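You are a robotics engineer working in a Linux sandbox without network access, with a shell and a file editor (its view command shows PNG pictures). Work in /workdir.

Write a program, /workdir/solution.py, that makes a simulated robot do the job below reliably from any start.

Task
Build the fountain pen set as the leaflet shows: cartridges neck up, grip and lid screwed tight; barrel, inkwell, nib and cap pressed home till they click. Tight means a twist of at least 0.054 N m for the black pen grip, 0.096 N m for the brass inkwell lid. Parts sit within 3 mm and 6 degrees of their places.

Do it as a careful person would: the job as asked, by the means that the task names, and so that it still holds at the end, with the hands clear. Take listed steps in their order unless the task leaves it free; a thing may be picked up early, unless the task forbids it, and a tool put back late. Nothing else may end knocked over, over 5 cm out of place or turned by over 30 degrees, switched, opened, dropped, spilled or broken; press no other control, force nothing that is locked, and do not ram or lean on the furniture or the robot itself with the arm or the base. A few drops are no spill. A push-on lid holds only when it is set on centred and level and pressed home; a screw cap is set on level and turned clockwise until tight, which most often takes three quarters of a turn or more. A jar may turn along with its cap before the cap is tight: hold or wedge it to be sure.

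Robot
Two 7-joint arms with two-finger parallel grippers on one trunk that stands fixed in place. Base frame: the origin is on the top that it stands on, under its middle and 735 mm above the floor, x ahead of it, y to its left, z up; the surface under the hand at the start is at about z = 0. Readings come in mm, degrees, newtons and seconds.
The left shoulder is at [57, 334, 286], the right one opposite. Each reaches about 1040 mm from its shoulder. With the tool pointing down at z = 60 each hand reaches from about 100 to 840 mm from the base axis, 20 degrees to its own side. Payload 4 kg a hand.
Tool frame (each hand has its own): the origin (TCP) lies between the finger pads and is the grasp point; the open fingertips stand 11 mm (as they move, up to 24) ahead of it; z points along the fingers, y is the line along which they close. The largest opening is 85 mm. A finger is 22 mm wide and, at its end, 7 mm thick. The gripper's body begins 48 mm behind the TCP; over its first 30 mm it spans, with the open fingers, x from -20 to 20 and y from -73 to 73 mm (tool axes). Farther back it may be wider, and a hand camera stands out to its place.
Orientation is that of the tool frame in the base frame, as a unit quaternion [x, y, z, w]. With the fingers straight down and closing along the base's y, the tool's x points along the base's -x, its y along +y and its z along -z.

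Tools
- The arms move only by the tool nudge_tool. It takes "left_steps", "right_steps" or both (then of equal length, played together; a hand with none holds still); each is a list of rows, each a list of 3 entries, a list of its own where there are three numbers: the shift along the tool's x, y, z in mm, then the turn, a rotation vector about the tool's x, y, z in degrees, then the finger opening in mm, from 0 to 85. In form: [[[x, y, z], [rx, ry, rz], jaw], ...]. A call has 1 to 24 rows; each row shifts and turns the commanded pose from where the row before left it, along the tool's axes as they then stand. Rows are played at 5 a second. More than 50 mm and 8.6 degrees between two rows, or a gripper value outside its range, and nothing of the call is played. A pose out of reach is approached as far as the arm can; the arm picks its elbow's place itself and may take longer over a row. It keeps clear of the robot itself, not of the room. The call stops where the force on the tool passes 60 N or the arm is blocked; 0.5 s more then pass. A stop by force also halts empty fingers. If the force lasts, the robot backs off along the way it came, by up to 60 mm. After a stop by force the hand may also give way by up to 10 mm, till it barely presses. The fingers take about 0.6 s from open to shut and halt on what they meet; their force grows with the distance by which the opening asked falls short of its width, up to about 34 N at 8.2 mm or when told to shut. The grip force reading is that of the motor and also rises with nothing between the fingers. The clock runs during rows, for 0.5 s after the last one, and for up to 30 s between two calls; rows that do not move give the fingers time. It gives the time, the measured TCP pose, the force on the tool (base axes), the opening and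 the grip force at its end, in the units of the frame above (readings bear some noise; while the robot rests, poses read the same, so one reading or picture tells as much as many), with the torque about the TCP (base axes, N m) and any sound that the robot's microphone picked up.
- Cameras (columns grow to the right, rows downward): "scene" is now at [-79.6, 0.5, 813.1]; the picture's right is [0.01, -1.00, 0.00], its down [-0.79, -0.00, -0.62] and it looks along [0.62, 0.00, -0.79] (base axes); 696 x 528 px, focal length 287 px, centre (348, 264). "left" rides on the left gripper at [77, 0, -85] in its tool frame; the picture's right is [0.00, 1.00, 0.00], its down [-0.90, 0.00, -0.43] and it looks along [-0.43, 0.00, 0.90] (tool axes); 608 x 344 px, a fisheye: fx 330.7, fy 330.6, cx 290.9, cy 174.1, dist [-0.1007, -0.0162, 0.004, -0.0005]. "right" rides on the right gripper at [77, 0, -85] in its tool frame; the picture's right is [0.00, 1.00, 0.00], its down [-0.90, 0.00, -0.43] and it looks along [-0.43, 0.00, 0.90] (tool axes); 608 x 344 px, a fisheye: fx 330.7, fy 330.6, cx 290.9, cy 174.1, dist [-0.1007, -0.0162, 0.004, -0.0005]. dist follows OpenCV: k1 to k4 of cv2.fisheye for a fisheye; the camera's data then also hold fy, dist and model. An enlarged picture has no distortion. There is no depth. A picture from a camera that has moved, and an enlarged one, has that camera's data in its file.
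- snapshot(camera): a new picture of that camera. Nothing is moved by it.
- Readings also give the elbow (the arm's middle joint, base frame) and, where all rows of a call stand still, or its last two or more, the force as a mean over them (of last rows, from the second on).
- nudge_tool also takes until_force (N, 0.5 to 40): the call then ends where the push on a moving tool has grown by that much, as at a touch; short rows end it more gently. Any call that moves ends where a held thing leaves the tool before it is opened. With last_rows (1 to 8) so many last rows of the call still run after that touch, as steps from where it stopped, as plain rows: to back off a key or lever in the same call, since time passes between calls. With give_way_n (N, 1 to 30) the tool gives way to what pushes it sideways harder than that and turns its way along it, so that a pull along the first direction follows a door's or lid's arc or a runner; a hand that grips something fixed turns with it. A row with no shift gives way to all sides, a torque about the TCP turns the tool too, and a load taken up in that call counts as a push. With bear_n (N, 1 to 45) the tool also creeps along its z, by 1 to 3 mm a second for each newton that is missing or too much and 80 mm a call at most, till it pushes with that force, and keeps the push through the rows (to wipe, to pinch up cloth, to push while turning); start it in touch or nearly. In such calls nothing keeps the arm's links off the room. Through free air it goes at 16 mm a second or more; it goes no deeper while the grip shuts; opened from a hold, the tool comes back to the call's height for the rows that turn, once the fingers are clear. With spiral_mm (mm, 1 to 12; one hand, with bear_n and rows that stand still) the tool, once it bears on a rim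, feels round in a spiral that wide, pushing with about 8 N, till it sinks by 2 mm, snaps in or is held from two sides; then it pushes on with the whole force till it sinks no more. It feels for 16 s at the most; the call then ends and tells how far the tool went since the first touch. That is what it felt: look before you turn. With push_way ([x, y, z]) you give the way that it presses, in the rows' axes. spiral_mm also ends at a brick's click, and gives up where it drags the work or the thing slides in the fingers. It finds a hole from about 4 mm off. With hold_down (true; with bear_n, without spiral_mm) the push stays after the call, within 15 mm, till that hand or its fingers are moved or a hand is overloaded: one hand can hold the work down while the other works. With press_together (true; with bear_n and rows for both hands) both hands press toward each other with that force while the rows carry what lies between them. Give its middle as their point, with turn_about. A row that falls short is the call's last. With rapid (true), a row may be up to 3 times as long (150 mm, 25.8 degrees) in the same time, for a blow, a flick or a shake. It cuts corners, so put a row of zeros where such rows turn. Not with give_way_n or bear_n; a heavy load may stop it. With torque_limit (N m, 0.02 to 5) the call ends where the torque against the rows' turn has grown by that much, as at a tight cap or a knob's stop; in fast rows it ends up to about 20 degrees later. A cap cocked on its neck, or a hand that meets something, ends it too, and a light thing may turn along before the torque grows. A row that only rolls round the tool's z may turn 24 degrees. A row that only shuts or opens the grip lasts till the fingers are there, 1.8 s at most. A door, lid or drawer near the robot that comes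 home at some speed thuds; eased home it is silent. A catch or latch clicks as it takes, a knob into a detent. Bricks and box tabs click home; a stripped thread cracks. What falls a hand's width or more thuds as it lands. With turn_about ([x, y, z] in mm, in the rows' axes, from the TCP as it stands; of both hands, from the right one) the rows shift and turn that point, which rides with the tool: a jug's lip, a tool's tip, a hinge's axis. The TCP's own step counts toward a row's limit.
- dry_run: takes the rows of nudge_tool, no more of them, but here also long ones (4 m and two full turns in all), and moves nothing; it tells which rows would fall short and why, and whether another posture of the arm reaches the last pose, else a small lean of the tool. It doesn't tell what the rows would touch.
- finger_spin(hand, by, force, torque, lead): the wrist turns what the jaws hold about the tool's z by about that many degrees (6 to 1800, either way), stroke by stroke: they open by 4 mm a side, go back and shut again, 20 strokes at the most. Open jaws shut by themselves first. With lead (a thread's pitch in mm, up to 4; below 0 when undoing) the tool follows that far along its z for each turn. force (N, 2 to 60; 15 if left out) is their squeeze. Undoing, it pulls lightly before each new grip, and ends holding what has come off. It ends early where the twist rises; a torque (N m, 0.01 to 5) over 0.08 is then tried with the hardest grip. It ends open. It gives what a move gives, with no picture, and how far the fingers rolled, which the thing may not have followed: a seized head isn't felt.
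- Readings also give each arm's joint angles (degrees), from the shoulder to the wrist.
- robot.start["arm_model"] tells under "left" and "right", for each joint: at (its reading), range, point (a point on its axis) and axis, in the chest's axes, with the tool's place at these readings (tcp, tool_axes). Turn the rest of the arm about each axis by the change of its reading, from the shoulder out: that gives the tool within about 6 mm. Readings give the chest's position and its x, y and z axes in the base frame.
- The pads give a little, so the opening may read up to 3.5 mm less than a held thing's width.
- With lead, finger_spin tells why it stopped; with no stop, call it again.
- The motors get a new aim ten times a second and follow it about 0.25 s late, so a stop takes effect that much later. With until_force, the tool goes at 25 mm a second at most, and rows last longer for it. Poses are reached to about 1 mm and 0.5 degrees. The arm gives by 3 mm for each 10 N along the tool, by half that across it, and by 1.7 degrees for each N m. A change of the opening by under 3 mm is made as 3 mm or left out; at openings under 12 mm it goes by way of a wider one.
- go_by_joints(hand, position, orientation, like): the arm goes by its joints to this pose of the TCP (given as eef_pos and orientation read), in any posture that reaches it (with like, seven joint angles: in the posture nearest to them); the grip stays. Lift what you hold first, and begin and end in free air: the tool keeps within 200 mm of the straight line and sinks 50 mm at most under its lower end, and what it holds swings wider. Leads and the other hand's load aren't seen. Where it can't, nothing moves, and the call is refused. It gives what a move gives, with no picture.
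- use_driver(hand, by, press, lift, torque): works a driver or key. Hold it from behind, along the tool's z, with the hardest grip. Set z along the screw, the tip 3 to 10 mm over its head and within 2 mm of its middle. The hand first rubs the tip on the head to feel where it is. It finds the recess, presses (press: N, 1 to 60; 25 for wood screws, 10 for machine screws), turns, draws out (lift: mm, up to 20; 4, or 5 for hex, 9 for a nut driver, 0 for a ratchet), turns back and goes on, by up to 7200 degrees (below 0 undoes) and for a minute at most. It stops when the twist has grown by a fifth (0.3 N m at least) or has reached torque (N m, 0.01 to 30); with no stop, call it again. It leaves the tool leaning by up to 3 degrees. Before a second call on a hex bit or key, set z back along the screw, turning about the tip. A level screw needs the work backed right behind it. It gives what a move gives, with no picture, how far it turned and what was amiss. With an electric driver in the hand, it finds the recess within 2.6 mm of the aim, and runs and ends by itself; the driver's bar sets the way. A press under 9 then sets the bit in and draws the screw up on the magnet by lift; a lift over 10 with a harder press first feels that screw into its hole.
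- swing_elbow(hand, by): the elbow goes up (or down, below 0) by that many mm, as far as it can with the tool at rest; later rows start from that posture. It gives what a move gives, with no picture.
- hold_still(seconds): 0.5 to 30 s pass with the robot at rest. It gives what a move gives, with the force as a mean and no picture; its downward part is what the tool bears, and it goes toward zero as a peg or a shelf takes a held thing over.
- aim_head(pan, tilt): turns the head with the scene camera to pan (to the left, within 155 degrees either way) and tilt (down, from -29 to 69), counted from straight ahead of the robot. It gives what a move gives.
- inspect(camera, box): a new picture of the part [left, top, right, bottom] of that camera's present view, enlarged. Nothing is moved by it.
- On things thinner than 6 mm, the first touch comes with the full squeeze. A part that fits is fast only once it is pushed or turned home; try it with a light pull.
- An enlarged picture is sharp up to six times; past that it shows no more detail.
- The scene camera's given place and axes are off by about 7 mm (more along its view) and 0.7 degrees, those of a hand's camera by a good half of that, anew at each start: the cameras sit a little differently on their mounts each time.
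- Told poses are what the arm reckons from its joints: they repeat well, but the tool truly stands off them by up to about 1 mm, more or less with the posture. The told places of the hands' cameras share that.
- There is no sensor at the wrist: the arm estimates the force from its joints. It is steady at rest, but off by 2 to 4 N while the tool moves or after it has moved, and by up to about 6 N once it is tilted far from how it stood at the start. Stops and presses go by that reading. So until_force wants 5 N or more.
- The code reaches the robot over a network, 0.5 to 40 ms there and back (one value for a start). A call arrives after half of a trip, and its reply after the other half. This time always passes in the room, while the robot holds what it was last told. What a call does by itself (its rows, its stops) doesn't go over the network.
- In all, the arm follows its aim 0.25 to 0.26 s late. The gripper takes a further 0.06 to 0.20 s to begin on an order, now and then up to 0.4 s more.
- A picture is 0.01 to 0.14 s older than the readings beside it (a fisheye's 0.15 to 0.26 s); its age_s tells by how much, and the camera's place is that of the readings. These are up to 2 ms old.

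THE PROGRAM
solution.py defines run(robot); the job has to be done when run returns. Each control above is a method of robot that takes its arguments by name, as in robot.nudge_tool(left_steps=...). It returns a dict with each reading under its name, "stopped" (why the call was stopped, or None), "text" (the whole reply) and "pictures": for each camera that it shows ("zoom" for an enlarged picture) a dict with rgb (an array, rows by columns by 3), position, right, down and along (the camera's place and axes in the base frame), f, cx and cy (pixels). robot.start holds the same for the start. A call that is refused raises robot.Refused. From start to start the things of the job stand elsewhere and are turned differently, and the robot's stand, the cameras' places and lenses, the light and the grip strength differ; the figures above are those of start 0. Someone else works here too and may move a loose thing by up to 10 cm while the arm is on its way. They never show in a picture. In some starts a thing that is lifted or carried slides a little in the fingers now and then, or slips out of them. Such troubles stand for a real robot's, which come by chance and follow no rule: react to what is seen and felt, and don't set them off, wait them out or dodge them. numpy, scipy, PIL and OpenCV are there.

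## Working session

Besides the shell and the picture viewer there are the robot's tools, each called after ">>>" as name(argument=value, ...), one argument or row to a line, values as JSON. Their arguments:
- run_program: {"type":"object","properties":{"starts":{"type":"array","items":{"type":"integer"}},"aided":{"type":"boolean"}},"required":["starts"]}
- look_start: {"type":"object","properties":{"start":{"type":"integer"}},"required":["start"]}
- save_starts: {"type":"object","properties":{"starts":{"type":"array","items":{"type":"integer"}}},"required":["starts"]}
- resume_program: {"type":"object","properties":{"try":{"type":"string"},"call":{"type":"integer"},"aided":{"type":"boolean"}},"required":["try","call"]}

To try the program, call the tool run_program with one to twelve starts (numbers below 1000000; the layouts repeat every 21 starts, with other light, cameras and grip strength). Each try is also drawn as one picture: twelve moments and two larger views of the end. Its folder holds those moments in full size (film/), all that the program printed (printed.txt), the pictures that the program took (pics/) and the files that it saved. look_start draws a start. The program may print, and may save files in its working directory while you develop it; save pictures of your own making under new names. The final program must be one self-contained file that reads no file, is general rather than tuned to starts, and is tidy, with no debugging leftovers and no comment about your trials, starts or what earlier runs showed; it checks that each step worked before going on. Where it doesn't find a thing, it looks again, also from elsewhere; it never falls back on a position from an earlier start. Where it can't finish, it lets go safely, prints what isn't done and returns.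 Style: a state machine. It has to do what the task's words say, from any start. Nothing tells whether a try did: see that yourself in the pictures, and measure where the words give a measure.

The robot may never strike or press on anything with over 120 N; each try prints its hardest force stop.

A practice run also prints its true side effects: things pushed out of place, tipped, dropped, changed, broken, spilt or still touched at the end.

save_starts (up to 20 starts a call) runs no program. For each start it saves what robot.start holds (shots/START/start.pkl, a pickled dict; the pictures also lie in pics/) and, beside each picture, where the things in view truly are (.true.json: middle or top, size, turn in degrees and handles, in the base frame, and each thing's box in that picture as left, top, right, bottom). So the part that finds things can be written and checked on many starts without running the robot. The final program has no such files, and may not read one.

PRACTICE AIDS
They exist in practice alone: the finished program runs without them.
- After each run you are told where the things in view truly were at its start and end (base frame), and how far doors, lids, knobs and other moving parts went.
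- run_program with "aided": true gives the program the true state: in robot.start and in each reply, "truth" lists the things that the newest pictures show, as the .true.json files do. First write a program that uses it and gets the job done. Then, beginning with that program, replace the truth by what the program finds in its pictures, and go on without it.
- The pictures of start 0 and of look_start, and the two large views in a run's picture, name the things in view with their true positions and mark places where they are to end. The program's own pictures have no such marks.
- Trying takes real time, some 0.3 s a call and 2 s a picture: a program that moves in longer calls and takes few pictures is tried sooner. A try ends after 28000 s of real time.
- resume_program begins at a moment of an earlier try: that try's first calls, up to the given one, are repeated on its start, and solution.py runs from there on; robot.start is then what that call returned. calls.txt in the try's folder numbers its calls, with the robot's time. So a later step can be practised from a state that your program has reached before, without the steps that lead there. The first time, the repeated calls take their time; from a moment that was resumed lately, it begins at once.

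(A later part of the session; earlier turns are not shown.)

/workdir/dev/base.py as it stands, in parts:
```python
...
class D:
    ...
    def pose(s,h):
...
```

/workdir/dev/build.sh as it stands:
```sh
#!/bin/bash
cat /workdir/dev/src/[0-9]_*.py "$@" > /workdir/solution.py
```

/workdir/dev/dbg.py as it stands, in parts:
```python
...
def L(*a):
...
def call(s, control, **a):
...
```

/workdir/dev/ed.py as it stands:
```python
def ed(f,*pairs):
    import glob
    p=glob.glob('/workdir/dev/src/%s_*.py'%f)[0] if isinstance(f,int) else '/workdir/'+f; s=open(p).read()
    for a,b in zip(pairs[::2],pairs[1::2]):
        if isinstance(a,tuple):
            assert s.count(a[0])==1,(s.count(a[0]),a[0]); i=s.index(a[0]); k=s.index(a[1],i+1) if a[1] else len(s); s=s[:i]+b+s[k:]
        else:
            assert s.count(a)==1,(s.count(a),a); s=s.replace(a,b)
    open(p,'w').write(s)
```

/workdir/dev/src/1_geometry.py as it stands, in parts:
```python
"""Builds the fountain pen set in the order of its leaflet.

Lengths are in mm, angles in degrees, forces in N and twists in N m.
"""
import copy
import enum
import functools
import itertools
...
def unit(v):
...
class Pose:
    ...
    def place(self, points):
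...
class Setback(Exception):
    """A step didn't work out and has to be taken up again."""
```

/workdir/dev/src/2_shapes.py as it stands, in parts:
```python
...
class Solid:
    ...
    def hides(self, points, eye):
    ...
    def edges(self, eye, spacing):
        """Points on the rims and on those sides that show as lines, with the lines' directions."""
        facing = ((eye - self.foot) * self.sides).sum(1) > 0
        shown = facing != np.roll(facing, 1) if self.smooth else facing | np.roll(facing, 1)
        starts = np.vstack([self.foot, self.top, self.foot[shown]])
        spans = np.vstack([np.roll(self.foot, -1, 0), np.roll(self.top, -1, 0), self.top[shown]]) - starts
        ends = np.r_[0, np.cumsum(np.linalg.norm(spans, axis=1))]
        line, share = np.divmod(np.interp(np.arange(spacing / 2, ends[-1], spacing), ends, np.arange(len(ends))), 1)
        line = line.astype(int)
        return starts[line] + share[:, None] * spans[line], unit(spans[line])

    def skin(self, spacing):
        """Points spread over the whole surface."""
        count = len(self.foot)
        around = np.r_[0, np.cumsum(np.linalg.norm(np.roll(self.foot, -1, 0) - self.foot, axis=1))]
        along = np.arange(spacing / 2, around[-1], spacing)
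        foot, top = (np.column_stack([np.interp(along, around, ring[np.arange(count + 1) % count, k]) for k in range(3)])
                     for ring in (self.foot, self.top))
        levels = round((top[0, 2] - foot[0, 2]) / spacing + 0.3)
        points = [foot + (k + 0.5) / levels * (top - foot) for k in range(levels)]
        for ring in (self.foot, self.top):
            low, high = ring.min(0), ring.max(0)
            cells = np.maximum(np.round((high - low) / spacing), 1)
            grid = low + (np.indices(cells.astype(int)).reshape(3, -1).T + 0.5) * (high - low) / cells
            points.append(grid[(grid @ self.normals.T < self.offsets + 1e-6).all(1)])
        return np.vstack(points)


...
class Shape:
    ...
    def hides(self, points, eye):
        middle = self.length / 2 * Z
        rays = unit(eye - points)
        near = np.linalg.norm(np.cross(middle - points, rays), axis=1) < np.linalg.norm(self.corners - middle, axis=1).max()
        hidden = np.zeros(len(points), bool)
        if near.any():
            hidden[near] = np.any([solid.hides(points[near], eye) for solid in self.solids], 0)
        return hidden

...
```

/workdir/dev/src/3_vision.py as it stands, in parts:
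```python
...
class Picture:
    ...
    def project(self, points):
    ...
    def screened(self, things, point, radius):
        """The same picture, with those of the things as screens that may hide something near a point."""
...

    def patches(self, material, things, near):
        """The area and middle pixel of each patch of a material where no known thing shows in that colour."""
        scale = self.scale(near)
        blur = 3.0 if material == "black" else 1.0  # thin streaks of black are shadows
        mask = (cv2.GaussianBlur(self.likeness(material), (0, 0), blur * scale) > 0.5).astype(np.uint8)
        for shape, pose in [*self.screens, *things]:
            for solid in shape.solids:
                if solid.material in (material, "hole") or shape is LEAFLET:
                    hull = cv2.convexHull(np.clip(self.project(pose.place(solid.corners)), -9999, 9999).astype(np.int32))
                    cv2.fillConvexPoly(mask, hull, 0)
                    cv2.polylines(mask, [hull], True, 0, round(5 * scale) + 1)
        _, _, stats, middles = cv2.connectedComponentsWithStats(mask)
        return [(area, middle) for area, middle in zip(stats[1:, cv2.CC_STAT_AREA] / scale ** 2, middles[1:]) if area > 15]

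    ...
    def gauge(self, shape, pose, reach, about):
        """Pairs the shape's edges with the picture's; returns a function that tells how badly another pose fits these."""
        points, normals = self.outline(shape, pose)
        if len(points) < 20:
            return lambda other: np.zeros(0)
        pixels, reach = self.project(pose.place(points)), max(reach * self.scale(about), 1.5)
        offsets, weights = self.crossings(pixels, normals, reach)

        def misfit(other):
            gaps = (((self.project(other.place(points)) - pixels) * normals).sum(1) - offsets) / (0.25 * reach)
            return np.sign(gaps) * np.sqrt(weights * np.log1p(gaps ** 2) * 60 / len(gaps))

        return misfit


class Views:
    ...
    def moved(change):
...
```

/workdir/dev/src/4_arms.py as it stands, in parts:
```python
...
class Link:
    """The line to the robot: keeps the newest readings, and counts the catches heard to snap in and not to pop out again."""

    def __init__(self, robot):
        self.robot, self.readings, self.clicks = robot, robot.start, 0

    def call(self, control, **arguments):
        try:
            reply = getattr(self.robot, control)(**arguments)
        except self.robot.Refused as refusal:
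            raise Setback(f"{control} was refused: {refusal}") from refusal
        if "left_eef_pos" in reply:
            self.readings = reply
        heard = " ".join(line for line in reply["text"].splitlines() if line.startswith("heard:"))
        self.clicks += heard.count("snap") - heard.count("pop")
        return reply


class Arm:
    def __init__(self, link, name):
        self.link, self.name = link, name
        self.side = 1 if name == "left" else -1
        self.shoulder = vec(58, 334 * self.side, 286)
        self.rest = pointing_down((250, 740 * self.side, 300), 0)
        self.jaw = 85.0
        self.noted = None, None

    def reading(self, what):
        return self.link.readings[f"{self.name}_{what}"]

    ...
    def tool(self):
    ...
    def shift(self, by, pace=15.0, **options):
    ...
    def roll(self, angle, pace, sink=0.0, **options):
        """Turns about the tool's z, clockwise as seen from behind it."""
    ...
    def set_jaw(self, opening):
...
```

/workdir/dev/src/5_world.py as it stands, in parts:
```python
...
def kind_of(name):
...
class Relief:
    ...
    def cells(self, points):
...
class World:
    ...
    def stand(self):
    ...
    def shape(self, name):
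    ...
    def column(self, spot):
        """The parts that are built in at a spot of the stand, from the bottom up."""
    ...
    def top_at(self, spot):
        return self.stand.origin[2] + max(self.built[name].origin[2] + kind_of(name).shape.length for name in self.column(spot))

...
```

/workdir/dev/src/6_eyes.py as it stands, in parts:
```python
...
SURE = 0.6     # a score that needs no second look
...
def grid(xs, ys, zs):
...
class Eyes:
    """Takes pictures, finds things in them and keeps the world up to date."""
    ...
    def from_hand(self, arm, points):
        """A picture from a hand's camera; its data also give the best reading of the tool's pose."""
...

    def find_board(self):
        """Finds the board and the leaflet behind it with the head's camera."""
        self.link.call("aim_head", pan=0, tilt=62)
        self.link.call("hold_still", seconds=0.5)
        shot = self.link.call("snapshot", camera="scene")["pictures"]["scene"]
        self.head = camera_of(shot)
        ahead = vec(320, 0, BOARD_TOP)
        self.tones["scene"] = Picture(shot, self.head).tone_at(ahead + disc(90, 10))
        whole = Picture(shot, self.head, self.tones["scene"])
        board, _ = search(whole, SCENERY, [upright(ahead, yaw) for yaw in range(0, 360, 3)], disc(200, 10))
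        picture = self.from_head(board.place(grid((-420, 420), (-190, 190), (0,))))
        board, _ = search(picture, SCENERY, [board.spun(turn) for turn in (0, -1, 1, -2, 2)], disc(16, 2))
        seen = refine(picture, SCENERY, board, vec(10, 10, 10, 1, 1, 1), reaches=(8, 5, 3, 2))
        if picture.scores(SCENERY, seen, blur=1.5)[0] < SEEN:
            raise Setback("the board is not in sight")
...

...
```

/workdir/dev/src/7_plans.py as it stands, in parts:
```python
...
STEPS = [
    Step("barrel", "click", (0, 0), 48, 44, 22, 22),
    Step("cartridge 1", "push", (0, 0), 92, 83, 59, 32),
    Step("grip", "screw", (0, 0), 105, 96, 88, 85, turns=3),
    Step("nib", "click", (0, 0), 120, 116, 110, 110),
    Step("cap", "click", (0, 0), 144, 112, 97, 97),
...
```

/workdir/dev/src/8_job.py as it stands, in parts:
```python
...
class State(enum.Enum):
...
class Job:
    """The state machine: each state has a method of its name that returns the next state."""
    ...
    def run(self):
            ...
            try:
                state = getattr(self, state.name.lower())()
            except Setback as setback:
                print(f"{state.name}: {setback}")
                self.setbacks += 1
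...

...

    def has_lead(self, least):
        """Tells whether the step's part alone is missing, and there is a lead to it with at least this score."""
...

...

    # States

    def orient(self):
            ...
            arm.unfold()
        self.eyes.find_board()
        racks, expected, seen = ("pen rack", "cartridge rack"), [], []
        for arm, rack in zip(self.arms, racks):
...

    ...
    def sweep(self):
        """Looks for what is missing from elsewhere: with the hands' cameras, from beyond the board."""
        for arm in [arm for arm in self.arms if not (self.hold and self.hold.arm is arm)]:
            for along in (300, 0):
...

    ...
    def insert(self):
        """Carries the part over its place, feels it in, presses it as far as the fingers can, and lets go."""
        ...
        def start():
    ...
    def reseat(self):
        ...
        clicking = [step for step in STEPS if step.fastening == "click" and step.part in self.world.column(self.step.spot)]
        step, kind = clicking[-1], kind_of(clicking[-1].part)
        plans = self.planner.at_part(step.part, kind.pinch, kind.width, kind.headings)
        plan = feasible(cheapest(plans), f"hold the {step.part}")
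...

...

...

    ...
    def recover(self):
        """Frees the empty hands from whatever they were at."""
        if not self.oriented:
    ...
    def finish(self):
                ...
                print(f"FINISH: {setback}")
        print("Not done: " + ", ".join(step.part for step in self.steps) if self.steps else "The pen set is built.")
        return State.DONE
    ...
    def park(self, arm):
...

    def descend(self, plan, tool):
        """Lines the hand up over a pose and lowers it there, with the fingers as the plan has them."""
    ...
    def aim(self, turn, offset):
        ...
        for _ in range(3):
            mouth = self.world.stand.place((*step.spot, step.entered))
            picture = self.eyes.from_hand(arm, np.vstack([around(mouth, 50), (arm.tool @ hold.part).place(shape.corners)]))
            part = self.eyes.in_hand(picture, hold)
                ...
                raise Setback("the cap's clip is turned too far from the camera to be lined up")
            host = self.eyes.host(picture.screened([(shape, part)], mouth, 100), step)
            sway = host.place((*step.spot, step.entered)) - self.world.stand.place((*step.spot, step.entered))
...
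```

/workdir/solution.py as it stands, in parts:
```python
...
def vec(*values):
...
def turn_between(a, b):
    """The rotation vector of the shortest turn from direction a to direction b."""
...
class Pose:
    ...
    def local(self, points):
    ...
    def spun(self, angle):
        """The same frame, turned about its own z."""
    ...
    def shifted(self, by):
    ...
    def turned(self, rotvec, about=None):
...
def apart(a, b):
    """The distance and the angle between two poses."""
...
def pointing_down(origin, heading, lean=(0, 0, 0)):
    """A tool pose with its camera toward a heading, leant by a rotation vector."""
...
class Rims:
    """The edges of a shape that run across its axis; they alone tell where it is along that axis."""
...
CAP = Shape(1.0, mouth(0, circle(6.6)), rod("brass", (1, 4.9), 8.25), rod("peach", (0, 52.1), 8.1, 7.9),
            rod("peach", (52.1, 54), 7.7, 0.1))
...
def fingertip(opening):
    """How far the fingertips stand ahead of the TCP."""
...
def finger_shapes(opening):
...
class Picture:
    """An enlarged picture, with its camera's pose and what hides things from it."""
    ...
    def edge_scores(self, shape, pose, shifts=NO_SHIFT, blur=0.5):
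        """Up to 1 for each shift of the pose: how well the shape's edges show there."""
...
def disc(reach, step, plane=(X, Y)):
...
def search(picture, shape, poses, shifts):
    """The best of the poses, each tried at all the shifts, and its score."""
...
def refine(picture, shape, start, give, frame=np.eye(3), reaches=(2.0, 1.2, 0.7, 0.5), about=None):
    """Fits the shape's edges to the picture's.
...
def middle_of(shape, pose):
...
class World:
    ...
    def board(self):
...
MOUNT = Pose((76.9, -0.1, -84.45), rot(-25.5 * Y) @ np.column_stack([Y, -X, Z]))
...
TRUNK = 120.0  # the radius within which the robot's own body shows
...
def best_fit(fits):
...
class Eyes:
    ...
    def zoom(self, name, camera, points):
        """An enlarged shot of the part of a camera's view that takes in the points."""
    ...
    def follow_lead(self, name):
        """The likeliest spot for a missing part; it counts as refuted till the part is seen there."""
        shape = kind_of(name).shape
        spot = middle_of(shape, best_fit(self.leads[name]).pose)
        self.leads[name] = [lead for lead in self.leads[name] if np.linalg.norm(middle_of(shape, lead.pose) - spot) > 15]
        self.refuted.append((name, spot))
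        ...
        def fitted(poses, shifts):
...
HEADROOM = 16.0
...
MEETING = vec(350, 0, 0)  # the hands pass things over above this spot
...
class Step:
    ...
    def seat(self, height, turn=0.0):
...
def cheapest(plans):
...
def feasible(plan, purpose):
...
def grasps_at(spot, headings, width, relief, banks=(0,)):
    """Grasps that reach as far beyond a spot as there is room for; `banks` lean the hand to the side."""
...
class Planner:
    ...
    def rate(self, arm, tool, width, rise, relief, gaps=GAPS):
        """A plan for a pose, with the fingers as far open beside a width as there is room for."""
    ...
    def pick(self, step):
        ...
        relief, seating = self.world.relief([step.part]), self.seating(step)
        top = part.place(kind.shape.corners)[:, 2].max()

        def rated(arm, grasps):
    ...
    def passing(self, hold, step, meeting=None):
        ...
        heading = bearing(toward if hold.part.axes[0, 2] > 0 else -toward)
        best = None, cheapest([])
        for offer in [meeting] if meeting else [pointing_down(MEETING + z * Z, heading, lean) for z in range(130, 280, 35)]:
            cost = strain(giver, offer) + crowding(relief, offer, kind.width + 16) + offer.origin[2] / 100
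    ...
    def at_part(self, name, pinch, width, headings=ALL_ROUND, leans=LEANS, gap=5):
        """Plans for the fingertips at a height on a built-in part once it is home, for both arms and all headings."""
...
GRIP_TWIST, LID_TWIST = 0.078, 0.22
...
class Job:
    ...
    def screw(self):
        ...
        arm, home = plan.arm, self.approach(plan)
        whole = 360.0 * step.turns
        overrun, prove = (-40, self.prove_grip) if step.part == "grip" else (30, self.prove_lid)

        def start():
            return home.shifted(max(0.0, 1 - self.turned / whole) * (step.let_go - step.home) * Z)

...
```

View /tmp/a.png

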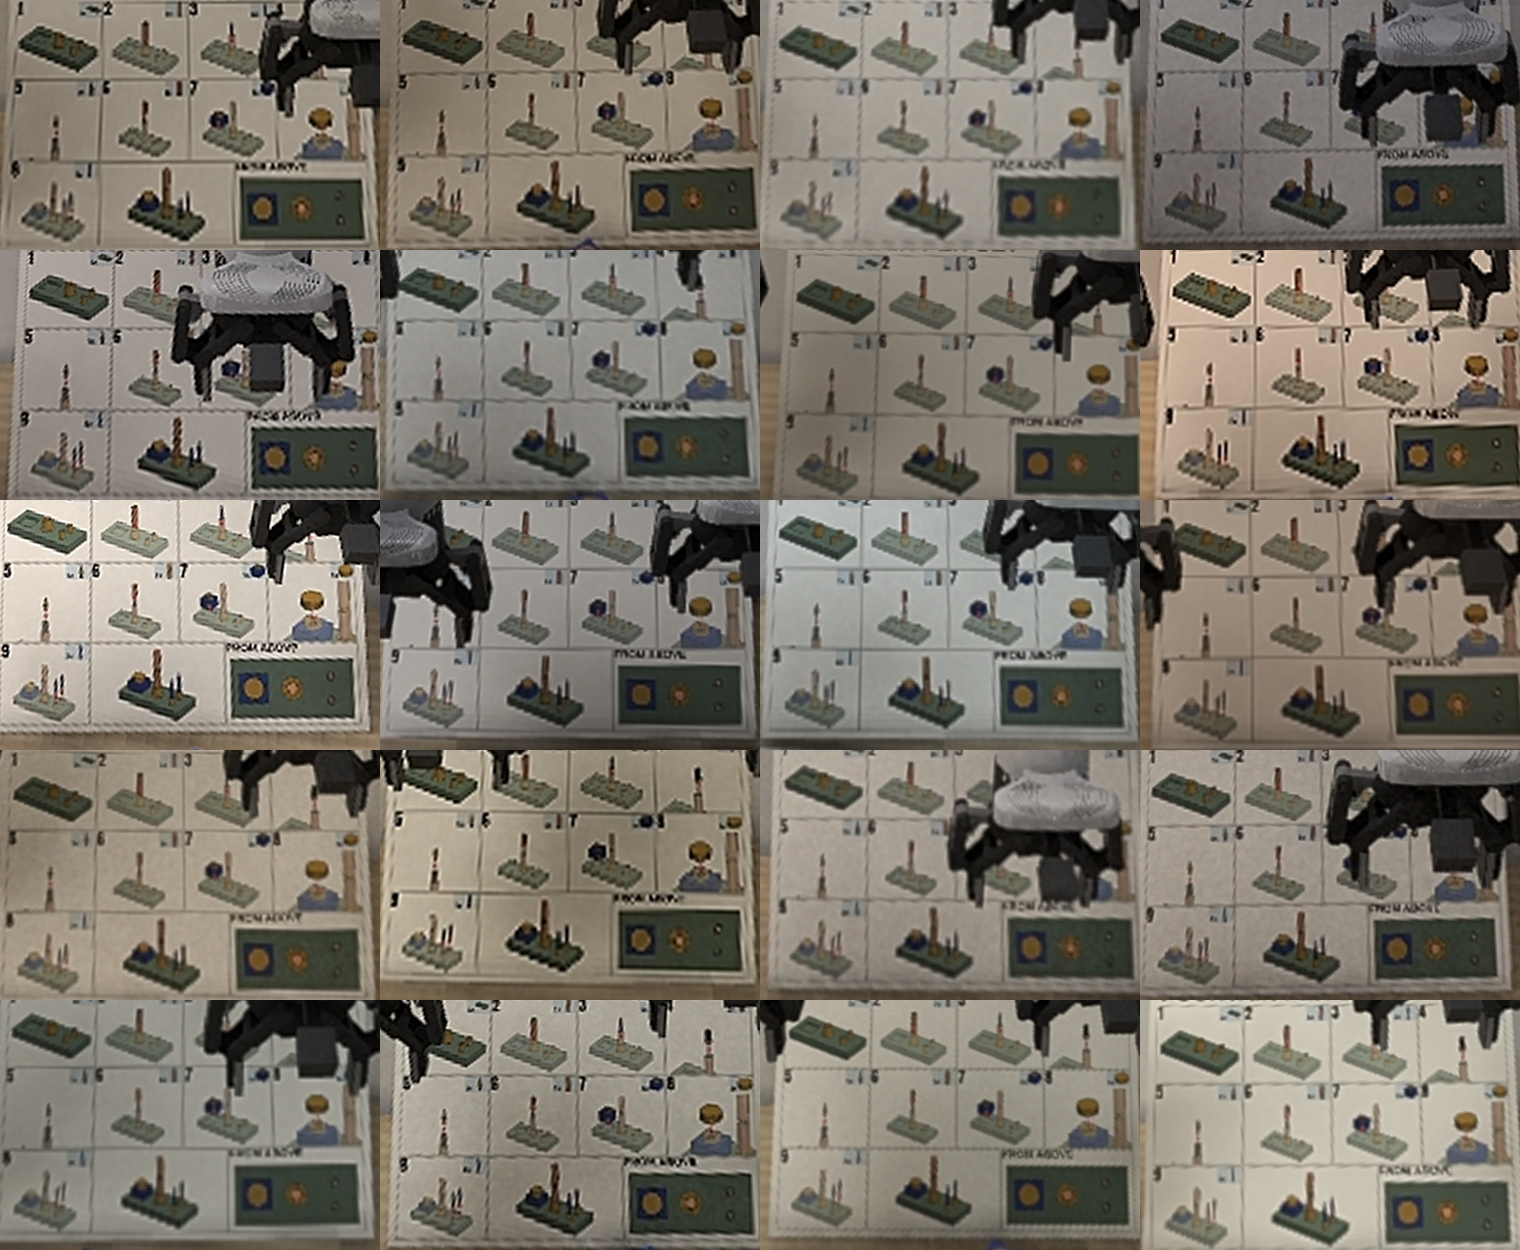

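```bash
cd /workdir/dev && export OMP_NUM_THREADS=1 && cp -r src src_047 && python - <<'EOF'
from ed import ed
ed(1, '''"""Builds the fountain pen set in the order of its leaflet.

Lengths''', '''"""Builds the fountain pen set in the order of its leaflet.

Things are found by fitting models of their shapes to the pictures. A planner chooses hand and grasp from a height
map of what is known, and `Job`, the state machine at the end, takes each part through picking, passing from hand to
hand, inserting, fastening and checking. A step that fails raises `Setback` and is taken up again after a new look.

Lengths''')
ed(2, '''        line, share = np.divmod(np.interp(np.arange(spacing / 2, ends[-1], spacing), ends, np.arange(len(ends))), 1)
        line = line.astype(int)
        return starts[line] + share[:, None] * spans[line], unit(spans[line])''',
'''        edge, share = np.divmod(np.interp(np.arange(spacing / 2, ends[-1], spacing), ends, np.arange(len(ends))), 1)
        edge = edge.astype(int)
        return starts[edge] + share[:, None] * spans[edge], unit(spans[edge])''',
'''        count = len(self.foot)
        around = np.r_[0, np.cumsum(np.linalg.norm(np.roll(self.foot, -1, 0) - self.foot, axis=1))]
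        along = np.arange(spacing / 2, around[-1], spacing)
        foot, top = (np.column_stack([np.interp(along, around, ring[np.arange(count + 1) % count, k]) for k in range(3)])
                     for ring in (self.foot, self.top))''',
'''        girth = np.r_[0, np.cumsum(np.linalg.norm(np.roll(self.foot, -1, 0) - self.foot, axis=1))]
        along = np.arange(spacing / 2, girth[-1], spacing)
        foot, top = (np.column_stack([np.interp(along, girth, np.r_[values, values[0]]) for values in ring.T])
                     for ring in (self.foot, self.top))''',
'''            grid = low + (np.indices(cells.astype(int)).reshape(3, -1).T + 0.5) * (high - low) / cells
            points.append(grid[(grid @ self.normals.T < self.offsets + 1e-6).all(1)])''',
'''            face = low + (np.indices(cells.astype(int)).reshape(3, -1).T + 0.5) * (high - low) / cells
            points.append(face[(face @ self.normals.T < self.offsets + 1e-6).all(1)])''',
'''        rays = unit(eye - points)
        near = np.linalg.norm(np.cross(middle - points, rays), axis=1) < np.linalg.norm(self.corners - middle, axis=1).max()
        hidden = np.zeros(len(points), bool)
        if near.any():
            hidden[near] = np.any([solid.hides(points[near], eye) for solid in self.solids], 0)''',
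'''        radius = np.linalg.norm(self.corners - middle, axis=1).max()
        close = np.linalg.norm(np.cross(middle - points, unit(eye - points)), axis=1) < radius
        hidden = np.zeros(len(points), bool)
        if close.any():
            hidden[close] = np.any([solid.hides(points[close], eye) for solid in self.solids], 0)''')
ed(3, '''    def patches(self, material, things, near):
        """The area and middle pixel of each patch of a material where no known thing shows in that colour."""
        scale = self.scale(near)''', '''    def patches(self, material, things, about):
        """The area and middle pixel of each patch of a material where no known thing shows in that colour."""
        scale = self.scale(about)''',
'''                    hull = cv2.convexHull(np.clip(self.project(pose.place(solid.corners)), -9999, 9999).astype(np.int32))
''', '''                    corners = np.clip(self.project(pose.place(solid.corners)), -9999, 9999)
                    hull = cv2.convexHull(corners.astype(np.int32))
''',
'''        return [(area, middle) for area, middle in zip(stats[1:, cv2.CC_STAT_AREA] / scale ** 2, middles[1:]) if area > 15]''',
'''        areas = stats[1:, cv2.CC_STAT_AREA] / scale ** 2
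        return [(area, middle) for area, middle in zip(areas, middles[1:]) if area > 15]''',
'''        """Pairs the shape's edges with the picture's; returns a function that tells how badly another pose fits these."""''',
'''        """Pairs the shape's edges with the picture's; returns a function that tells how badly another pose fits."""''')
ed(4, '''    """The line to the robot: keeps the newest readings, and counts the catches heard to snap in and not to pop out again."""''',
'''    """The line to the robot: keeps the newest readings, and counts the catches heard to snap in and to stay in."""''',
'''" ".join(line for line in reply["text"].splitlines() if line.startswith("heard:"))''',
'''" ".join(entry for entry in reply["text"].splitlines() if entry.startswith("heard:"))''',
'''class Arm:
    def __init__''', '''class Arm:
    """An arm with its gripper; `jaw` is the opening that its next rows ask for."""

    def __init__''')
ed(5, '''        return self.stand.origin[2] + max(self.built[name].origin[2] + kind_of(name).shape.length for name in self.column(spot))''',
'''        tops = [self.built[name].origin[2] + kind_of(name).shape.length for name in self.column(spot)]
        return self.stand.origin[2] + max(tops)''')
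ed(6, '''    def find_board(self):
        """Finds the board and the leaflet behind it with the head's camera."""
        self.link.call("aim_head", pan=0, tilt=62)''', '''    def find_board(self, pan):
        """Finds the board and the leaflet behind it with the head's camera."""
        self.link.call("aim_head", pan=pan, tilt=62)''')
ed(8, '''        self.eyes.find_board()
''', '''        self.eyes.find_board(pan=(0, 12, -12)[self.setbacks % 3])
''',
'''            except Setback as setback:
                print(f"{state.name}: {setback}")''', '''            except (Setback, ValueError, cv2.error) as setback:  # the last two: a picture with nothing to fit to
                print(f"{state.name}: {setback}")''',
'''        step, kind = clicking[-1], kind_of(clicking[-1].part)
''', '''        if not clicking:  # nothing clicks in a holder, so a part from an earlier step has come loose
            self.steps.insert(0, STEPS[-len(self.steps) - 1])
            return State.RESEAT
        step, kind = clicking[-1], kind_of(clicking[-1].part)
''',
('''        """Frees the empty hands from whatever they were at."""''', '''        print("Not done: "'''),
'''        """Frees the empty hands from whatever they were at, and has another look."""
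        if not self.oriented:
            return State.ORIENT
        if self.hold:
            self.hold.setbacks += 1
        for arm in self.arms:
            self.back_off(arm)
        return State.EXAMINE if self.has_lead(SURE) else State.SURVEY

    def finish(self):
        """Sets down what is still held, takes the hands clear and tells what isn't done."""
        actions = [functools.partial(self.back_off, arm) for arm in self.arms if self.steps]
        actions += [self.set_down] * bool(self.hold) + [functools.partial(self.park, arm) for arm in self.arms]
        for action in actions:
            try:
                action()
            except Setback as setback:
                print(f"FINISH: {setback}")
''',
'''    def descend(self, plan, tool):''', '''    def back_off(self, arm):
        """Opens a hand that carries no part, draws it back along its fingers and parks it."""
        if not (self.carries(arm) or near(arm.tool, arm.rest, 10, 10)):
            arm.set_jaw(min(85.0, max(arm.jaw, arm.width + 8 * (arm.jaw < arm.width - 1))))
            arm.shift(-45 * arm.tool.axes[:, 2], until_force=25)
            self.park(arm)

    def descend(self, plan, tool):''',
'''    # States
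''', '''    def carries(self, arm):
        return bool(self.hold) and self.hold.arm is arm

    # States
''',
'''if not (self.hold and self.hold.arm is arm)]:''', '''if not self.carries(arm)]:''',
'''            mouth = self.world.stand.place((*step.spot, step.entered))
            picture = self.eyes.from_hand(arm, np.vstack([around(mouth, 50), (arm.tool @ hold.part).place(shape.corners)]))''',
'''            hole = self.world.stand.place((*step.spot, step.entered))
            corners = (arm.tool @ hold.part).place(shape.corners)
            picture = self.eyes.from_hand(arm, np.vstack([around(hole, 50), corners]))''',
'''picture.screened([(shape, part)], mouth, 100)''', '''picture.screened([(shape, part)], hole, 100)''')
EOF
sed -n '/def finish/,/# Actions/p' src/8_job.py; ./build.sh; awk 'length>120 {print FILENAME":"FNR": "length": "$0}' src/*.py
```

```text
    def finish(self):
        """Sets down what is still held, takes the hands clear and tells what isn't done."""
        actions = [functools.partial(self.back_off, arm) for arm in self.arms if self.steps]
        actions += [self.set_down] * bool(self.hold) + [functools.partial(self.park, arm) for arm in self.arms]
        for action in actions:
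            try:
                action()
            except Setback as setback:
                print(f"FINISH: {setback}")
        print("Not done: " + ", ".join(step.part for step in self.steps) if self.steps else "The pen set is built.")
        return State.DONE

    # Actions
src/6_eyes.py:68: 124:         pose = pose.turned(turn_between(pose.axes[:, 2], top - foot), ends.mean(0)).shifted((foot + top) / 2 - ends.mean(0))
src/6_eyes.py:116: 123:         pixels = (lens["cx"], lens["cy"]) + lens["f"] * seen[:, :2] / off * (np.tan(angles) if name == "scene" else angles)
src/6_eyes.py:128: 124:         return Picture(shot, arm.tool @ self.mounts[arm.name], self.tones[arm.name], [(finger_shapes(arm.width), arm.tool)])
src/6_eyes.py:165: 121:         fingers = Picture(self.zoom(arm.name, MOUNT, grid((-25, 25), (-55, 55), (-55, 25))), MOUNT, self.tones[arm.name])
src/6_eyes.py:171: 126:         picture = picture.screened([(kind_of(name).shape, part) for name, part in self.world.loose.items()], pose.origin, 120)
src/6_eyes.py:214: 121:         self.leads[name] = [lead for lead in self.leads[name] if np.linalg.norm(middle_of(shape, lead.pose) - spot) > 15]
src/6_eyes.py:243: 123:             pose, _ = search(picture, shape, [pose.turned(turn * Z, middle_of(shape, pose)) for turn in (0, -3, 3, -6, 6)],
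src/6_eyes.py:254: 127:                 if area < 4 * kind.area and np.all(np.abs(board.local(spot)[:2]) < (530, 270)) and np.hypot(*spot[:2]) > TRUNK:
src/6_eyes.py:311: 124:         """Corrects the pose of a held part, which may have slid or swung between the pads; returns it in the base frame."""
src/6_eyes.py:318: 133:             merits = picture.edge_scores(Rims(shape), swung, slides, 0.4) - 0.02 * np.hypot(np.linalg.norm(slides, axis=1), turn / 2)
src/6_eyes.py:339: 122:             found = refine(picture, shape, search(picture, shape, poses, shifts)[0], vec(1, 1, 1, 1.5, 1.5, 0), pose.axes)
src/6_eyes.py:342: 124:         held, slid = fitted([pose], disc(4, 0.75, picture.camera.axes.T[:2])), fitted(swung, disc(12, 1, offer.axes.T[::2]))
src/7_plans.py:168: 127:         return grasps_at(part.place((kind.waist + 3) * Z), [part.spun(turn).yaw for turn in kind.headings], kind.width, relief)
src/7_plans.py:225: 121:                     known[key] = self.rate(arm, tool, kind.width, step.clear + HEADROOM - step.let_go, relief, gaps=(4,))
src/7_plans.py:238: 129:             return [self.rate(arm, tool, width, max(40.0, top + HEADROOM + fingertip(0) - tool.origin[2]), relief).costlier(cost)
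src/7_plans.py:256: 121:         best = [cheapest(plan for plan in plans if end * plan.tool.axes[:, 0] @ part.axes[:, 2] >= 0) for end in (1, -1)]
src/7_plans.py:268: 124:         for offer in [meeting] if meeting else [pointing_down(MEETING + z * Z, heading, lean) for z in range(130, 280, 35)]:
src/7_plans.py:307: 121:         second = cheapest(plan for plan in plans if plan.arm is first.arm and 80 < apart(plan.tool, first.tool)[1] < 130)
src/8_job.py:252: 124:             arm.shift(((self.world.stand @ step.seat(0)).origin - middle_of(CAP, arm.tool @ hold.part)) * (1, 1, 0), pace=2)
src/8_job.py:271: 122:         self.world.built[step.part] = step.seat(step.home + (0 if self.fastened else arm.tool.origin[2] - home.origin[2]))
src/8_job.py:294: 122:                 arm.roll(angle, 15 if self.turned < whole - 30 else 4, sink=1 + angle / whole * (step.let_go - step.home))
src/8_job.py:309: 123:         clicking = [step for step in STEPS if step.fastening == "click" and step.part in self.world.column(self.step.spot)]
src/8_job.py:339: 125:         plan = feasible(cheapest(self.planner.at_part("barrel", 57.0, kind.width, kind.headings, (0,))), "square the barrel")
src/8_job.py:470: 128:         """Lines the held part up over its place, with an offset; returns the tool's pose as a function of the part's height."""
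src/8_job.py:534: 127:         replies = (self.link.call("finger_spin", hand=plan.arm.name, by=by, force=25, torque=GRIP_TWIST) for by in (angle, 25))
```

```bash
cd /workdir/dev && export OMP_NUM_THREADS=1 && python - <<'EOF'
from ed import ed
ed(6,
'''        pose = pose.turned(turn_between(pose.axes[:, 2], top - foot), ends.mean(0)).shifted((foot + top) / 2 - ends.mean(0))''',
'''        middle = ends.mean(0)
        pose = pose.turned(turn_between(pose.axes[:, 2], top - foot), middle).shifted((foot + top) / 2 - middle)''',
'''        pixels = (lens["cx"], lens["cy"]) + lens["f"] * seen[:, :2] / off * (np.tan(angles) if name == "scene" else angles)''',
'''        radii = lens["f"] * (np.tan(angles) if name == "scene" else angles)
        pixels = (lens["cx"], lens["cy"]) + radii * seen[:, :2] / off''',
'''        return Picture(shot, arm.tool @ self.mounts[arm.name], self.tones[arm.name], [(finger_shapes(arm.width), arm.tool)])''',
'''        fingers = finger_shapes(arm.width), arm.tool
        return Picture(shot, arm.tool @ self.mounts[arm.name], self.tones[arm.name], [fingers])''',
'''        fingers = Picture(self.zoom(arm.name, MOUNT, grid((-25, 25), (-55, 55), (-55, 25))), MOUNT, self.tones[arm.name])''',
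'''        shot = self.zoom(arm.name, MOUNT, grid((-25, 25), (-55, 55), (-55, 25)))
        fingers = Picture(shot, MOUNT, self.tones[arm.name])''',
'''        picture = picture.screened([(kind_of(name).shape, part) for name, part in self.world.loose.items()], pose.origin, 120)''',
'''        parts = [(kind_of(name).shape, part) for name, part in self.world.loose.items()]
        picture = picture.screened(parts, pose.origin, 120)''',
'''        shape = kind_of(name).shape
        spot = middle_of(shape, best_fit(self.leads[name]).pose)
        self.leads[name] = [lead for lead in self.leads[name] if np.linalg.norm(middle_of(shape, lead.pose) - spot) > 15]''',
'''        shape, leads = kind_of(name).shape, self.leads[name]
        spot = middle_of(shape, best_fit(leads).pose)
        self.leads[name] = [lead for lead in leads if np.linalg.norm(middle_of(shape, lead.pose) - spot) > 15]''',
'''            pose, _ = search(picture, shape, [pose.turned(turn * Z, middle_of(shape, pose)) for turn in (0, -3, 3, -6, 6)],
                             disc(3, 1))''',
'''            turned = [pose.turned(turn * Z, middle_of(shape, pose)) for turn in (0, -3, 3, -6, 6)]
            pose, _ = search(picture, shape, turned, disc(3, 1))''',
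'''                if area < 4 * kind.area and np.all(np.abs(board.local(spot)[:2]) < (530, 270)) and np.hypot(*spot[:2]) > TRUNK:''',
'''                nearby = np.all(np.abs(board.local(spot)[:2]) < (530, 270)) and np.hypot(*spot[:2]) > TRUNK
                if nearby and area < 4 * kind.area:''',
'''"""Corrects the pose of a held part, which may have slid or swung between the pads; returns it in the base frame."""''',
'''"""Corrects the pose of a held part, which may have slid or swung between the pads, and returns it."""''',
'''            merits = picture.edge_scores(Rims(shape), swung, slides, 0.4) - 0.02 * np.hypot(np.linalg.norm(slides, axis=1), turn / 2)''',
'''            merits = picture.edge_scores(Rims(shape), swung, slides, 0.4)
            merits = merits - 0.02 * np.hypot(np.linalg.norm(slides, axis=1), turn / 2)''',
'''            found = refine(picture, shape, search(picture, shape, poses, shifts)[0], vec(1, 1, 1, 1.5, 1.5, 0), pose.axes)''',
'''            found, _ = search(picture, shape, poses, shifts)
            found = refine(picture, shape, found, vec(1, 1, 1, 1.5, 1.5, 0), pose.axes)''',
'''        held, slid = fitted([pose], disc(4, 0.75, picture.camera.axes.T[:2])), fitted(swung, disc(12, 1, offer.axes.T[::2]))''',
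'''        held = fitted([pose], disc(4, 0.75, picture.camera.axes.T[:2]))
        slid = fitted(swung, disc(12, 1, offer.axes.T[::2]))''')
ed(7,
'''        return grasps_at(part.place((kind.waist + 3) * Z), [part.spun(turn).yaw for turn in kind.headings], kind.width, relief)''',
'''        headings = [part.spun(turn).yaw for turn in kind.headings]
        return grasps_at(part.place((kind.waist + 3) * Z), headings, kind.width, relief)''',
'''                    known[key] = self.rate(arm, tool, kind.width, step.clear + HEADROOM - step.let_go, relief, gaps=(4,))''',
'''                    known[key] = self.rate(arm, tool, kind.width, step.clear + HEADROOM - step.let_go, relief, (4,))''',
'''        top = part.place(kind.shape.corners)[:, 2].max()
''', '''        above = part.place(kind.shape.corners)[:, 2].max() + HEADROOM + fingertip(0)
''',
'''max(40.0, top + HEADROOM + fingertip(0) - tool.origin[2])''', '''max(40.0, above - tool.origin[2])''',
'''        best = [cheapest(plan for plan in plans if end * plan.tool.axes[:, 0] @ part.axes[:, 2] >= 0) for end in (1, -1)]''',
'''        axis = part.axes[:, 2]
        best = [cheapest(plan for plan in plans if plan.tool.axes[:, 0] @ end >= 0) for end in (axis, -axis)]''',
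'''        best = None, cheapest([])
        for offer in [meeting] if meeting else [pointing_down(MEETING + z * Z, heading, lean) for z in range(130, 280, 35)]:''',
'''        offers = [meeting] if meeting else [pointing_down(MEETING + z * Z, heading, lean) for z in range(130, 280, 35)]
        best = None, cheapest([])
        for offer in offers:''',
'''        second = cheapest(plan for plan in plans if plan.arm is first.arm and 80 < apart(plan.tool, first.tool)[1] < 130)
        return first, feasible(second, "look closely")''',
'''        across = [plan for plan in plans if plan.arm is first.arm and 80 < apart(plan.tool, first.tool)[1] < 130]
        return first, feasible(cheapest(across), "look closely")''')
ed(8,
'''            arm.shift(((self.world.stand @ step.seat(0)).origin - middle_of(CAP, arm.tool @ hold.part)) * (1, 1, 0), pace=2)''',
'''            off_axis = middle_of(CAP, arm.tool @ hold.part) - (self.world.stand @ step.seat(0)).origin
            arm.shift(-off_axis * (1, 1, 0), pace=2)''',
'''        self.world.built[step.part] = step.seat(step.home + (0 if self.fastened else arm.tool.origin[2] - home.origin[2]))''',
'''        proud = 0.0 if self.fastened else arm.tool.origin[2] - home.origin[2]
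        self.world.built[step.part] = step.seat(step.home + proud)''',
'''        whole = 360.0 * step.turns
''', '''        whole, thread = 360.0 * step.turns, step.let_go - step.home
''',
'''self.turned / whole) * (step.let_go - step.home) * Z)''', '''self.turned / whole) * thread * Z)''',
'''sink=1 + angle / whole * (step.let_go - step.home))''', '''sink=1 + angle / whole * thread)''',
'''        clicking = [step for step in STEPS if step.fastening == "click" and step.part in self.world.column(self.step.spot)]''',
'''        column = self.world.column(self.step.spot)
        clicking = [step for step in STEPS if step.fastening == "click" and step.part in column]''',
'''        plan = feasible(cheapest(self.planner.at_part("barrel", 57.0, kind.width, kind.headings, (0,))), "square the barrel")''',
'''        plans = self.planner.at_part("barrel", 57.0, kind.width, kind.headings, leans=(0,))
        plan = feasible(cheapest(plans), "square the barrel")''',
'''"""Lines the held part up over its place, with an offset; returns the tool's pose as a function of the part's height."""''',
'''"""Lines the held part up over its place, with an offset; returns the tool's pose for each of its heights."""''',
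'''        replies = (self.link.call("finger_spin", hand=plan.arm.name, by=by, force=25, torque=GRIP_TWIST) for by in (angle, 25))
        return all("torque" in (reply["stopped"] or "") for reply in replies)''',
'''        spin = functools.partial(self.link.call, "finger_spin", hand=plan.arm.name, force=25, torque=GRIP_TWIST)
        return all("torque" in (spin(by=by)["stopped"] or "") for by in (angle, 25))''')
EOF
./build.sh; awk 'length>120 {print FILENAME":"FNR": "length": "$0}' src/*.py
python - <<'EOF'
import ast, re, collections, builtins, symtable
src=open('/workdir/solution.py').read(); t=ast.parse(src)
words=collections.Counter(re.findall(r'[A-Za-z_]\w*',src))
defs=[]
for n in ast.walk(t):
    if isinstance(n,(ast.FunctionDef,ast.ClassDef)): defs.append(n.name)
for n in t.body:
    if isinstance(n,ast.Assign):
        defs+= [x.id for tg in n.targets for x in ast.walk(tg) if isinstance(x,ast.Name)]
    if isinstance(n,(ast.Import,ast.ImportFrom)): defs+=[a.asname or a.name for a in n.names]
print('used once:',[d for d in defs if words[d]<2])
top={n.name for n in t.body if isinstance(n,(ast.FunctionDef,ast.ClassDef))}
for f in ast.walk(t):
    if isinstance(f,ast.FunctionDef):
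        st={x.id for x in ast.walk(f) if isinstance(x,ast.Name) and isinstance(x.ctx,ast.Store)}|{a.arg for a in f.args.args}
        ld={x.id for x in ast.walk(f) if isinstance(x,ast.Name) and isinstance(x.ctx,ast.Load)}
        un=st-ld-{'_','self'}
        if un: print(f.name,'unused',un)
        if st&top: print(f.name,'shadows',st&top)
attrs_store={x.attr for x in ast.walk(t) if isinstance(x,ast.Attribute) and isinstance(x.ctx,ast.Store)}
attrs_load={x.attr for x in ast.walk(t) if isinstance(x,ast.Attribute) and isinstance(x.ctx,ast.Load)}
print('attrs never read',attrs_store-attrs_load)
def walk(s):
    for sym in s.get_symbols():
        if sym.is_global() and sym.is_referenced() and sym.get_name() not in G and not hasattr(builtins,sym.get_name()): print('undefined',sym.get_name())
    for c in s.get_children(): walk(c)
S=symtable.symtable(src,'s','exec'); G={s.get_name() for s in S.get_symbols() if s.is_assigned() or s.is_imported() or s.is_namespace()}; walk(S)
print(len(src.splitlines()),'lines'); print([l for l in src.splitlines() if re.search(r'\b(trial|start \d|run \d|debug|TODO|truth)\b',l)])
EOF
cat inj.py
```

```text
used once: ['__matmul__', 'orient', 'sweep', 'hand_over', 'reseat', 'check', 'recover', 'finish']
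hides unused {'eye'}
edges unused {'eye'}
attrs never read set()
2159 lines
['        change = least_squares(lambda trial: np.r_[misfit(moved(trial)), trial], change, method="lm", max_nfev=60).x']

# ---- dev only: drops parts on purpose, to try the recovery
class I: due = {}; rng = np.random.default_rng(int(time.time())); span = {'grip': 70, 'cap': 70}; chance = 1.0
_logged = Link.call
def _inj(s, control, **a):
    h = G.job and G.job.hold
    key = h and h.arm.name + '_steps'
    if control != 'nudge_tool' or not h or key not in a or 'bear_n' in a or 'until_force' in a or h.arm.width < 3 or a[key][0][2] > 0 or not any(np.abs(np.r_[r[0], r[1]]).max() > 3 for r in a[key]):
        return _logged(s, control, **a)
    if h.name not in I.due: I.due[h.name] = int(I.rng.integers(3, I.span.get(h.name, 24))) if I.rng.random() < I.chance else 9999
    rows = a[key]; k = I.due[h.name]; I.due[h.name] -= len(rows)
    if not 0 <= k < len(rows): return _logged(s, control, **a)
    L('INJECT drop', h.name)
    w = h.arm.width + 7
    _logged(s, control, **{key: rows[:min(k, 20)] + [[r[0], r[1], w] for r in rows[min(k, 20):][:2]] + [[[0, 0, 0], [0, 0, 0], w]] * 2})
    r = _logged(s, control, **{key: [[[0, 0, 0], [0, 0, 0], 0.0]] * 4})
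    return dict(r, stopped='injected')
Link.call = _inj
```

```bash
cd /workdir/dev && export OMP_NUM_THREADS=1 && python - <<'EOF'
from ed import ed
ed(3,'lambda trial: np.r_[misfit(moved(trial)), trial]','lambda guess: np.r_[misfit(moved(guess)), guess]')
EOF
cat > inj2.py <<'EOF'

# ---- dev only: forced failures, to try the rare paths
class J: case = None; fails = 0; done = set()
_fb = Eyes.find_board
def _find_board(s, pan):
    if J.case is None: J.case = int(np.argmin(np.abs(np.array([465.1, 445.8, 440.4]) - s.link.robot.start['left_eef_pos'][0])))
    _fb(s, pan)
    if J.fails < (1, 2, 0)[J.case]:
        J.fails += 1; raise Setback('INJECT board')
Eyes.find_board = _find_board
_lg = Job.let_go
def _let_go(s, plan):
    _lg(s, plan)
    if J.case == 0 and s.step.part == 'cartridge 3' and 'pop' not in J.done:
        J.done.add('pop'); s.link.clicks -= 1; L('INJECT pop')
Job.let_go = _let_go
_aim = Job.aim
def _aim2(s, *a):
    if J.case == 1 and s.step.part == 'cap':
        s.setbacks = 99; raise Setback('INJECT give up with the cap in hand')
    return _aim(s, *a)
Job.aim = _aim2
_gr = Job.grasp
def _grasp(s, plan, jaw=0.0):
    _gr(s, plan, jaw)
    if J.case == 2 and s.step.part == 'grip' and s.turned > 300:
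        s.setbacks = 99; raise Setback('INJECT give up with the fingers shut on the grip')
Job.grasp = _grasp
EOF
./build.sh dbg.py inj2.py
```

```text
(no output)
```

>>> run_program(
  starts=[0,5,11],
  aided=true,
)

```text
start 0: the program ran to its end; ended at 813 s after 465 calls; force stops 0; side effects: none; picture: runs/048_start0/film.png
truly, at the start (base frame, mm): green marble stand middle [243.0, 188.0, 33.0], turned -93.0 degrees; ink cartridge middle [223.0, -162.0, 46.0], turned -91.0 degrees; ink cartridge middle [222.0, -207.0, 46.0], turned -91.0 degrees; ink cartridge middle [221.0, -252.0, 46.0], turned -91.0 degrees; six-sided pen barrel middle [368.0, 62.0, 44.0], turned -91.0 degrees; black pen grip middle [407.0, -123.0, 16.0], turned -137.0 degrees; gold pen nib middle [371.0, 172.0, 30.0], turned -91.0 degrees; peach pen cap middle [280.0, 328.0, 17.0], turned -146.0 degrees; blue inkwell middle [275.0, -131.0, 29.0], turned 139.0 degrees; brass inkwell lid middle [368.0, -333.0, 16.0], turned -166.0 degrees; pen set leaflet middle [578.0, -19.0, 133.0], turned -90.0 degrees; cream craft board middle [297.0, -6.0, 12.0], turned -91.0 degrees
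truly, at the end (base frame, mm): green marble stand middle [243.0, 188.0, 33.0], turned -93.0 degrees; ink cartridge middle [243.0, 188.0, 77.0], turned -93.0 degrees; ink cartridge middle [257.0, 129.0, 68.0], turned -137.0 degrees; ink cartridge middle [223.0, 131.0, 68.0], turned -153.0 degrees; six-sided pen barrel middle [243.0, 188.0, 66.0], turned -94.0 degrees; black pen grip middle [243.0, 188.0, 112.0], turned -116.0 degrees; gold pen nib middle [243.0, 188.0, 136.0], turned -92.0 degrees; peach pen cap middle [243.0, 187.0, 133.0], turned -94.0 degrees; blue inkwell middle [245.0, 246.0, 42.0], turned 176.0 degrees; brass inkwell lid middle [245.0, 246.0, 61.0], turned -73.0 degrees; orange t-shirt middle [211.0, 587.0, 38.0], its own corners (two of the hem, then the upper outer ends) [[138.0, 587.0, 1.0], [210.0, 601.0, 1.0], [264.0, 494.0, 1.0], [162.0, 672.0, 1.0]], the middle of its top edge [290.0, 578.0, 7.0], 19% lying open
ORIENT: INJECT board
The barrel is in place.
The cartridge 1 is in place.
The grip is in place.
The nib is in place.
The cap is in place.
The inkwell is in place.
PICK: the fingers closed to 0 mm instead of 32
The lid is in place.
The cartridge 2 is in place.
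The lid is in place.
The cartridge 2 is in place.
The cartridge 3 is in place.
The pen set is built.

start 5: the program ran to its end; ended at 543 s after 293 calls; force stops 0; side effects: none; picture: runs/048_start5/film.png
truly, at the start (base frame, mm): green marble stand middle [290.0, 103.0, 33.0], turned -49.0 degrees; ink cartridge middle [285.0, -257.0, 46.0], turned -90.0 degrees; ink cartridge middle [285.0, -302.0, 46.0], turned -90.0 degrees; ink cartridge middle [285.0, -347.0, 46.0], turned -90.0 degrees; six-sided pen barrel middle [425.0, -30.0, 44.0], turned -90.0 degrees; black pen grip middle [463.0, 41.0, 16.0], turned 45.0 degrees; gold pen nib middle [425.0, 80.0, 30.0], turned -90.0 degrees; peach pen cap middle [452.0, 157.0, 17.0], turned 114.0 degrees; blue inkwell middle [475.0, -150.0, 29.0], turned -79.0 degrees; brass inkwell lid middle [439.0, -359.0, 16.0], turned 98.0 degrees; pen set leaflet middle [626.0, -140.0, 133.0], turned -89.0 degrees; cream craft board middle [355.0, -100.0, 12.0], turned -90.0 degrees
truly, at the end (base frame, mm): green marble stand middle [290.0, 103.0, 33.0], turned -49.0 degrees; ink cartridge middle [290.0, 104.0, 77.0], turned -95.0 degrees; ink cartridge middle [285.0, -302.0, 46.0], turned -90.0 degrees; ink cartridge middle [285.0, -347.0, 46.0], turned -90.0 degrees; six-sided pen barrel middle [290.0, 104.0, 66.0], turned -110.0 degrees; black pen grip middle [290.0, 105.0, 112.0], turned -133.0 degrees; peach pen cap middle [335.0, -100.0, 36.0], turned 40.0 degrees; blue inkwell middle [475.0, -150.0, 29.0], turned -79.0 degrees; brass inkwell lid middle [439.0, -359.0, 16.0], turned 98.0 degrees; orange t-shirt middle [261.0, 487.0, 38.0], its own corners (two of the hem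, then the upper outer ends) [[188.0, 487.0, 1.0], [260.0, 501.0, 1.0], [314.0, 394.0, 1.0], [212.0, 572.0, 1.0]], the middle of its top edge [340.0, 478.0, 7.0], 19% lying open
ORIENT: INJECT board
ORIENT: INJECT board
INSERT: the barrel slipped out of the fingers
The barrel is in place.
The cartridge 1 is in place.
The grip is in place.
The nib is in place.
INSERT: INJECT give up with the cap in hand
Not done: cap, inkwell, lid, cartridge 2, cartridge 3

start 11: the program ran to its end; ended at 269 s after 145 calls; force stops 0; side effects: none; picture: runs/048_start11/film.png
truly, at the start (base frame, mm): green marble stand middle [310.0, 187.0, 33.0], turned -165.0 degrees; ink cartridge middle [285.0, -257.0, 46.0], turned -90.0 degrees; ink cartridge middle [285.0, -302.0, 46.0], turned -90.0 degrees; ink cartridge middle [285.0, -347.0, 46.0], turned -90.0 degrees; six-sided pen barrel middle [425.0, -30.0, 44.0], turned -90.0 degrees; black pen grip middle [338.0, -215.0, 16.0], turned -132.0 degrees; gold pen nib middle [425.0, 80.0, 30.0], turned -90.0 degrees; peach pen cap middle [496.0, 151.0, 17.0], turned -160.0 degrees; blue inkwell middle [415.0, -169.0, 29.0], turned 128.0 degrees; brass inkwell lid middle [487.0, -326.0, 16.0], turned -28.0 degrees; pen set leaflet middle [622.0, -100.0, 133.0], turned -90.0 degrees; cream craft board middle [355.0, -100.0, 12.0], turned -90.0 degrees
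truly, at the end (base frame, mm): green marble stand middle [311.0, 187.0, 33.0], turned -165.0 degrees; ink cartridge middle [311.0, 187.0, 78.0], turned -91.0 degrees; ink cartridge middle [285.0, -302.0, 46.0], turned -90.0 degrees; ink cartridge middle [285.0, -347.0, 46.0], turned -90.0 degrees; six-sided pen barrel middle [311.0, 187.0, 66.0], turned -46.0 degrees; black pen grip middle [311.0, 186.0, 113.0], turned 62.0 degrees; gold pen nib middle [425.0, 80.0, 30.0], turned -90.0 degrees; peach pen cap middle [496.0, 151.0, 17.0], turned -160.0 degrees; blue inkwell middle [415.0, -169.0, 29.0], turned 128.0 degrees; brass inkwell lid middle [487.0, -326.0, 16.0], turned -28.0 degrees; orange t-shirt middle [261.0, 487.0, 38.0], its own corners (two of the hem, then the upper outer ends) [[187.0, 487.0, 1.0], [260.0, 501.0, 1.0], [314.0, 394.0, 1.0], [211.0, 572.0, 1.0]], the middle of its top edge [340.0, 478.0, 7.0], 19% lying open
The barrel is in place.
The cartridge 1 is in place.
SCREW: INJECT give up with the fingers shut on the grip
Not done: grip, nib, cap, inkwell, lid, cartridge 2, cartridge 3
```

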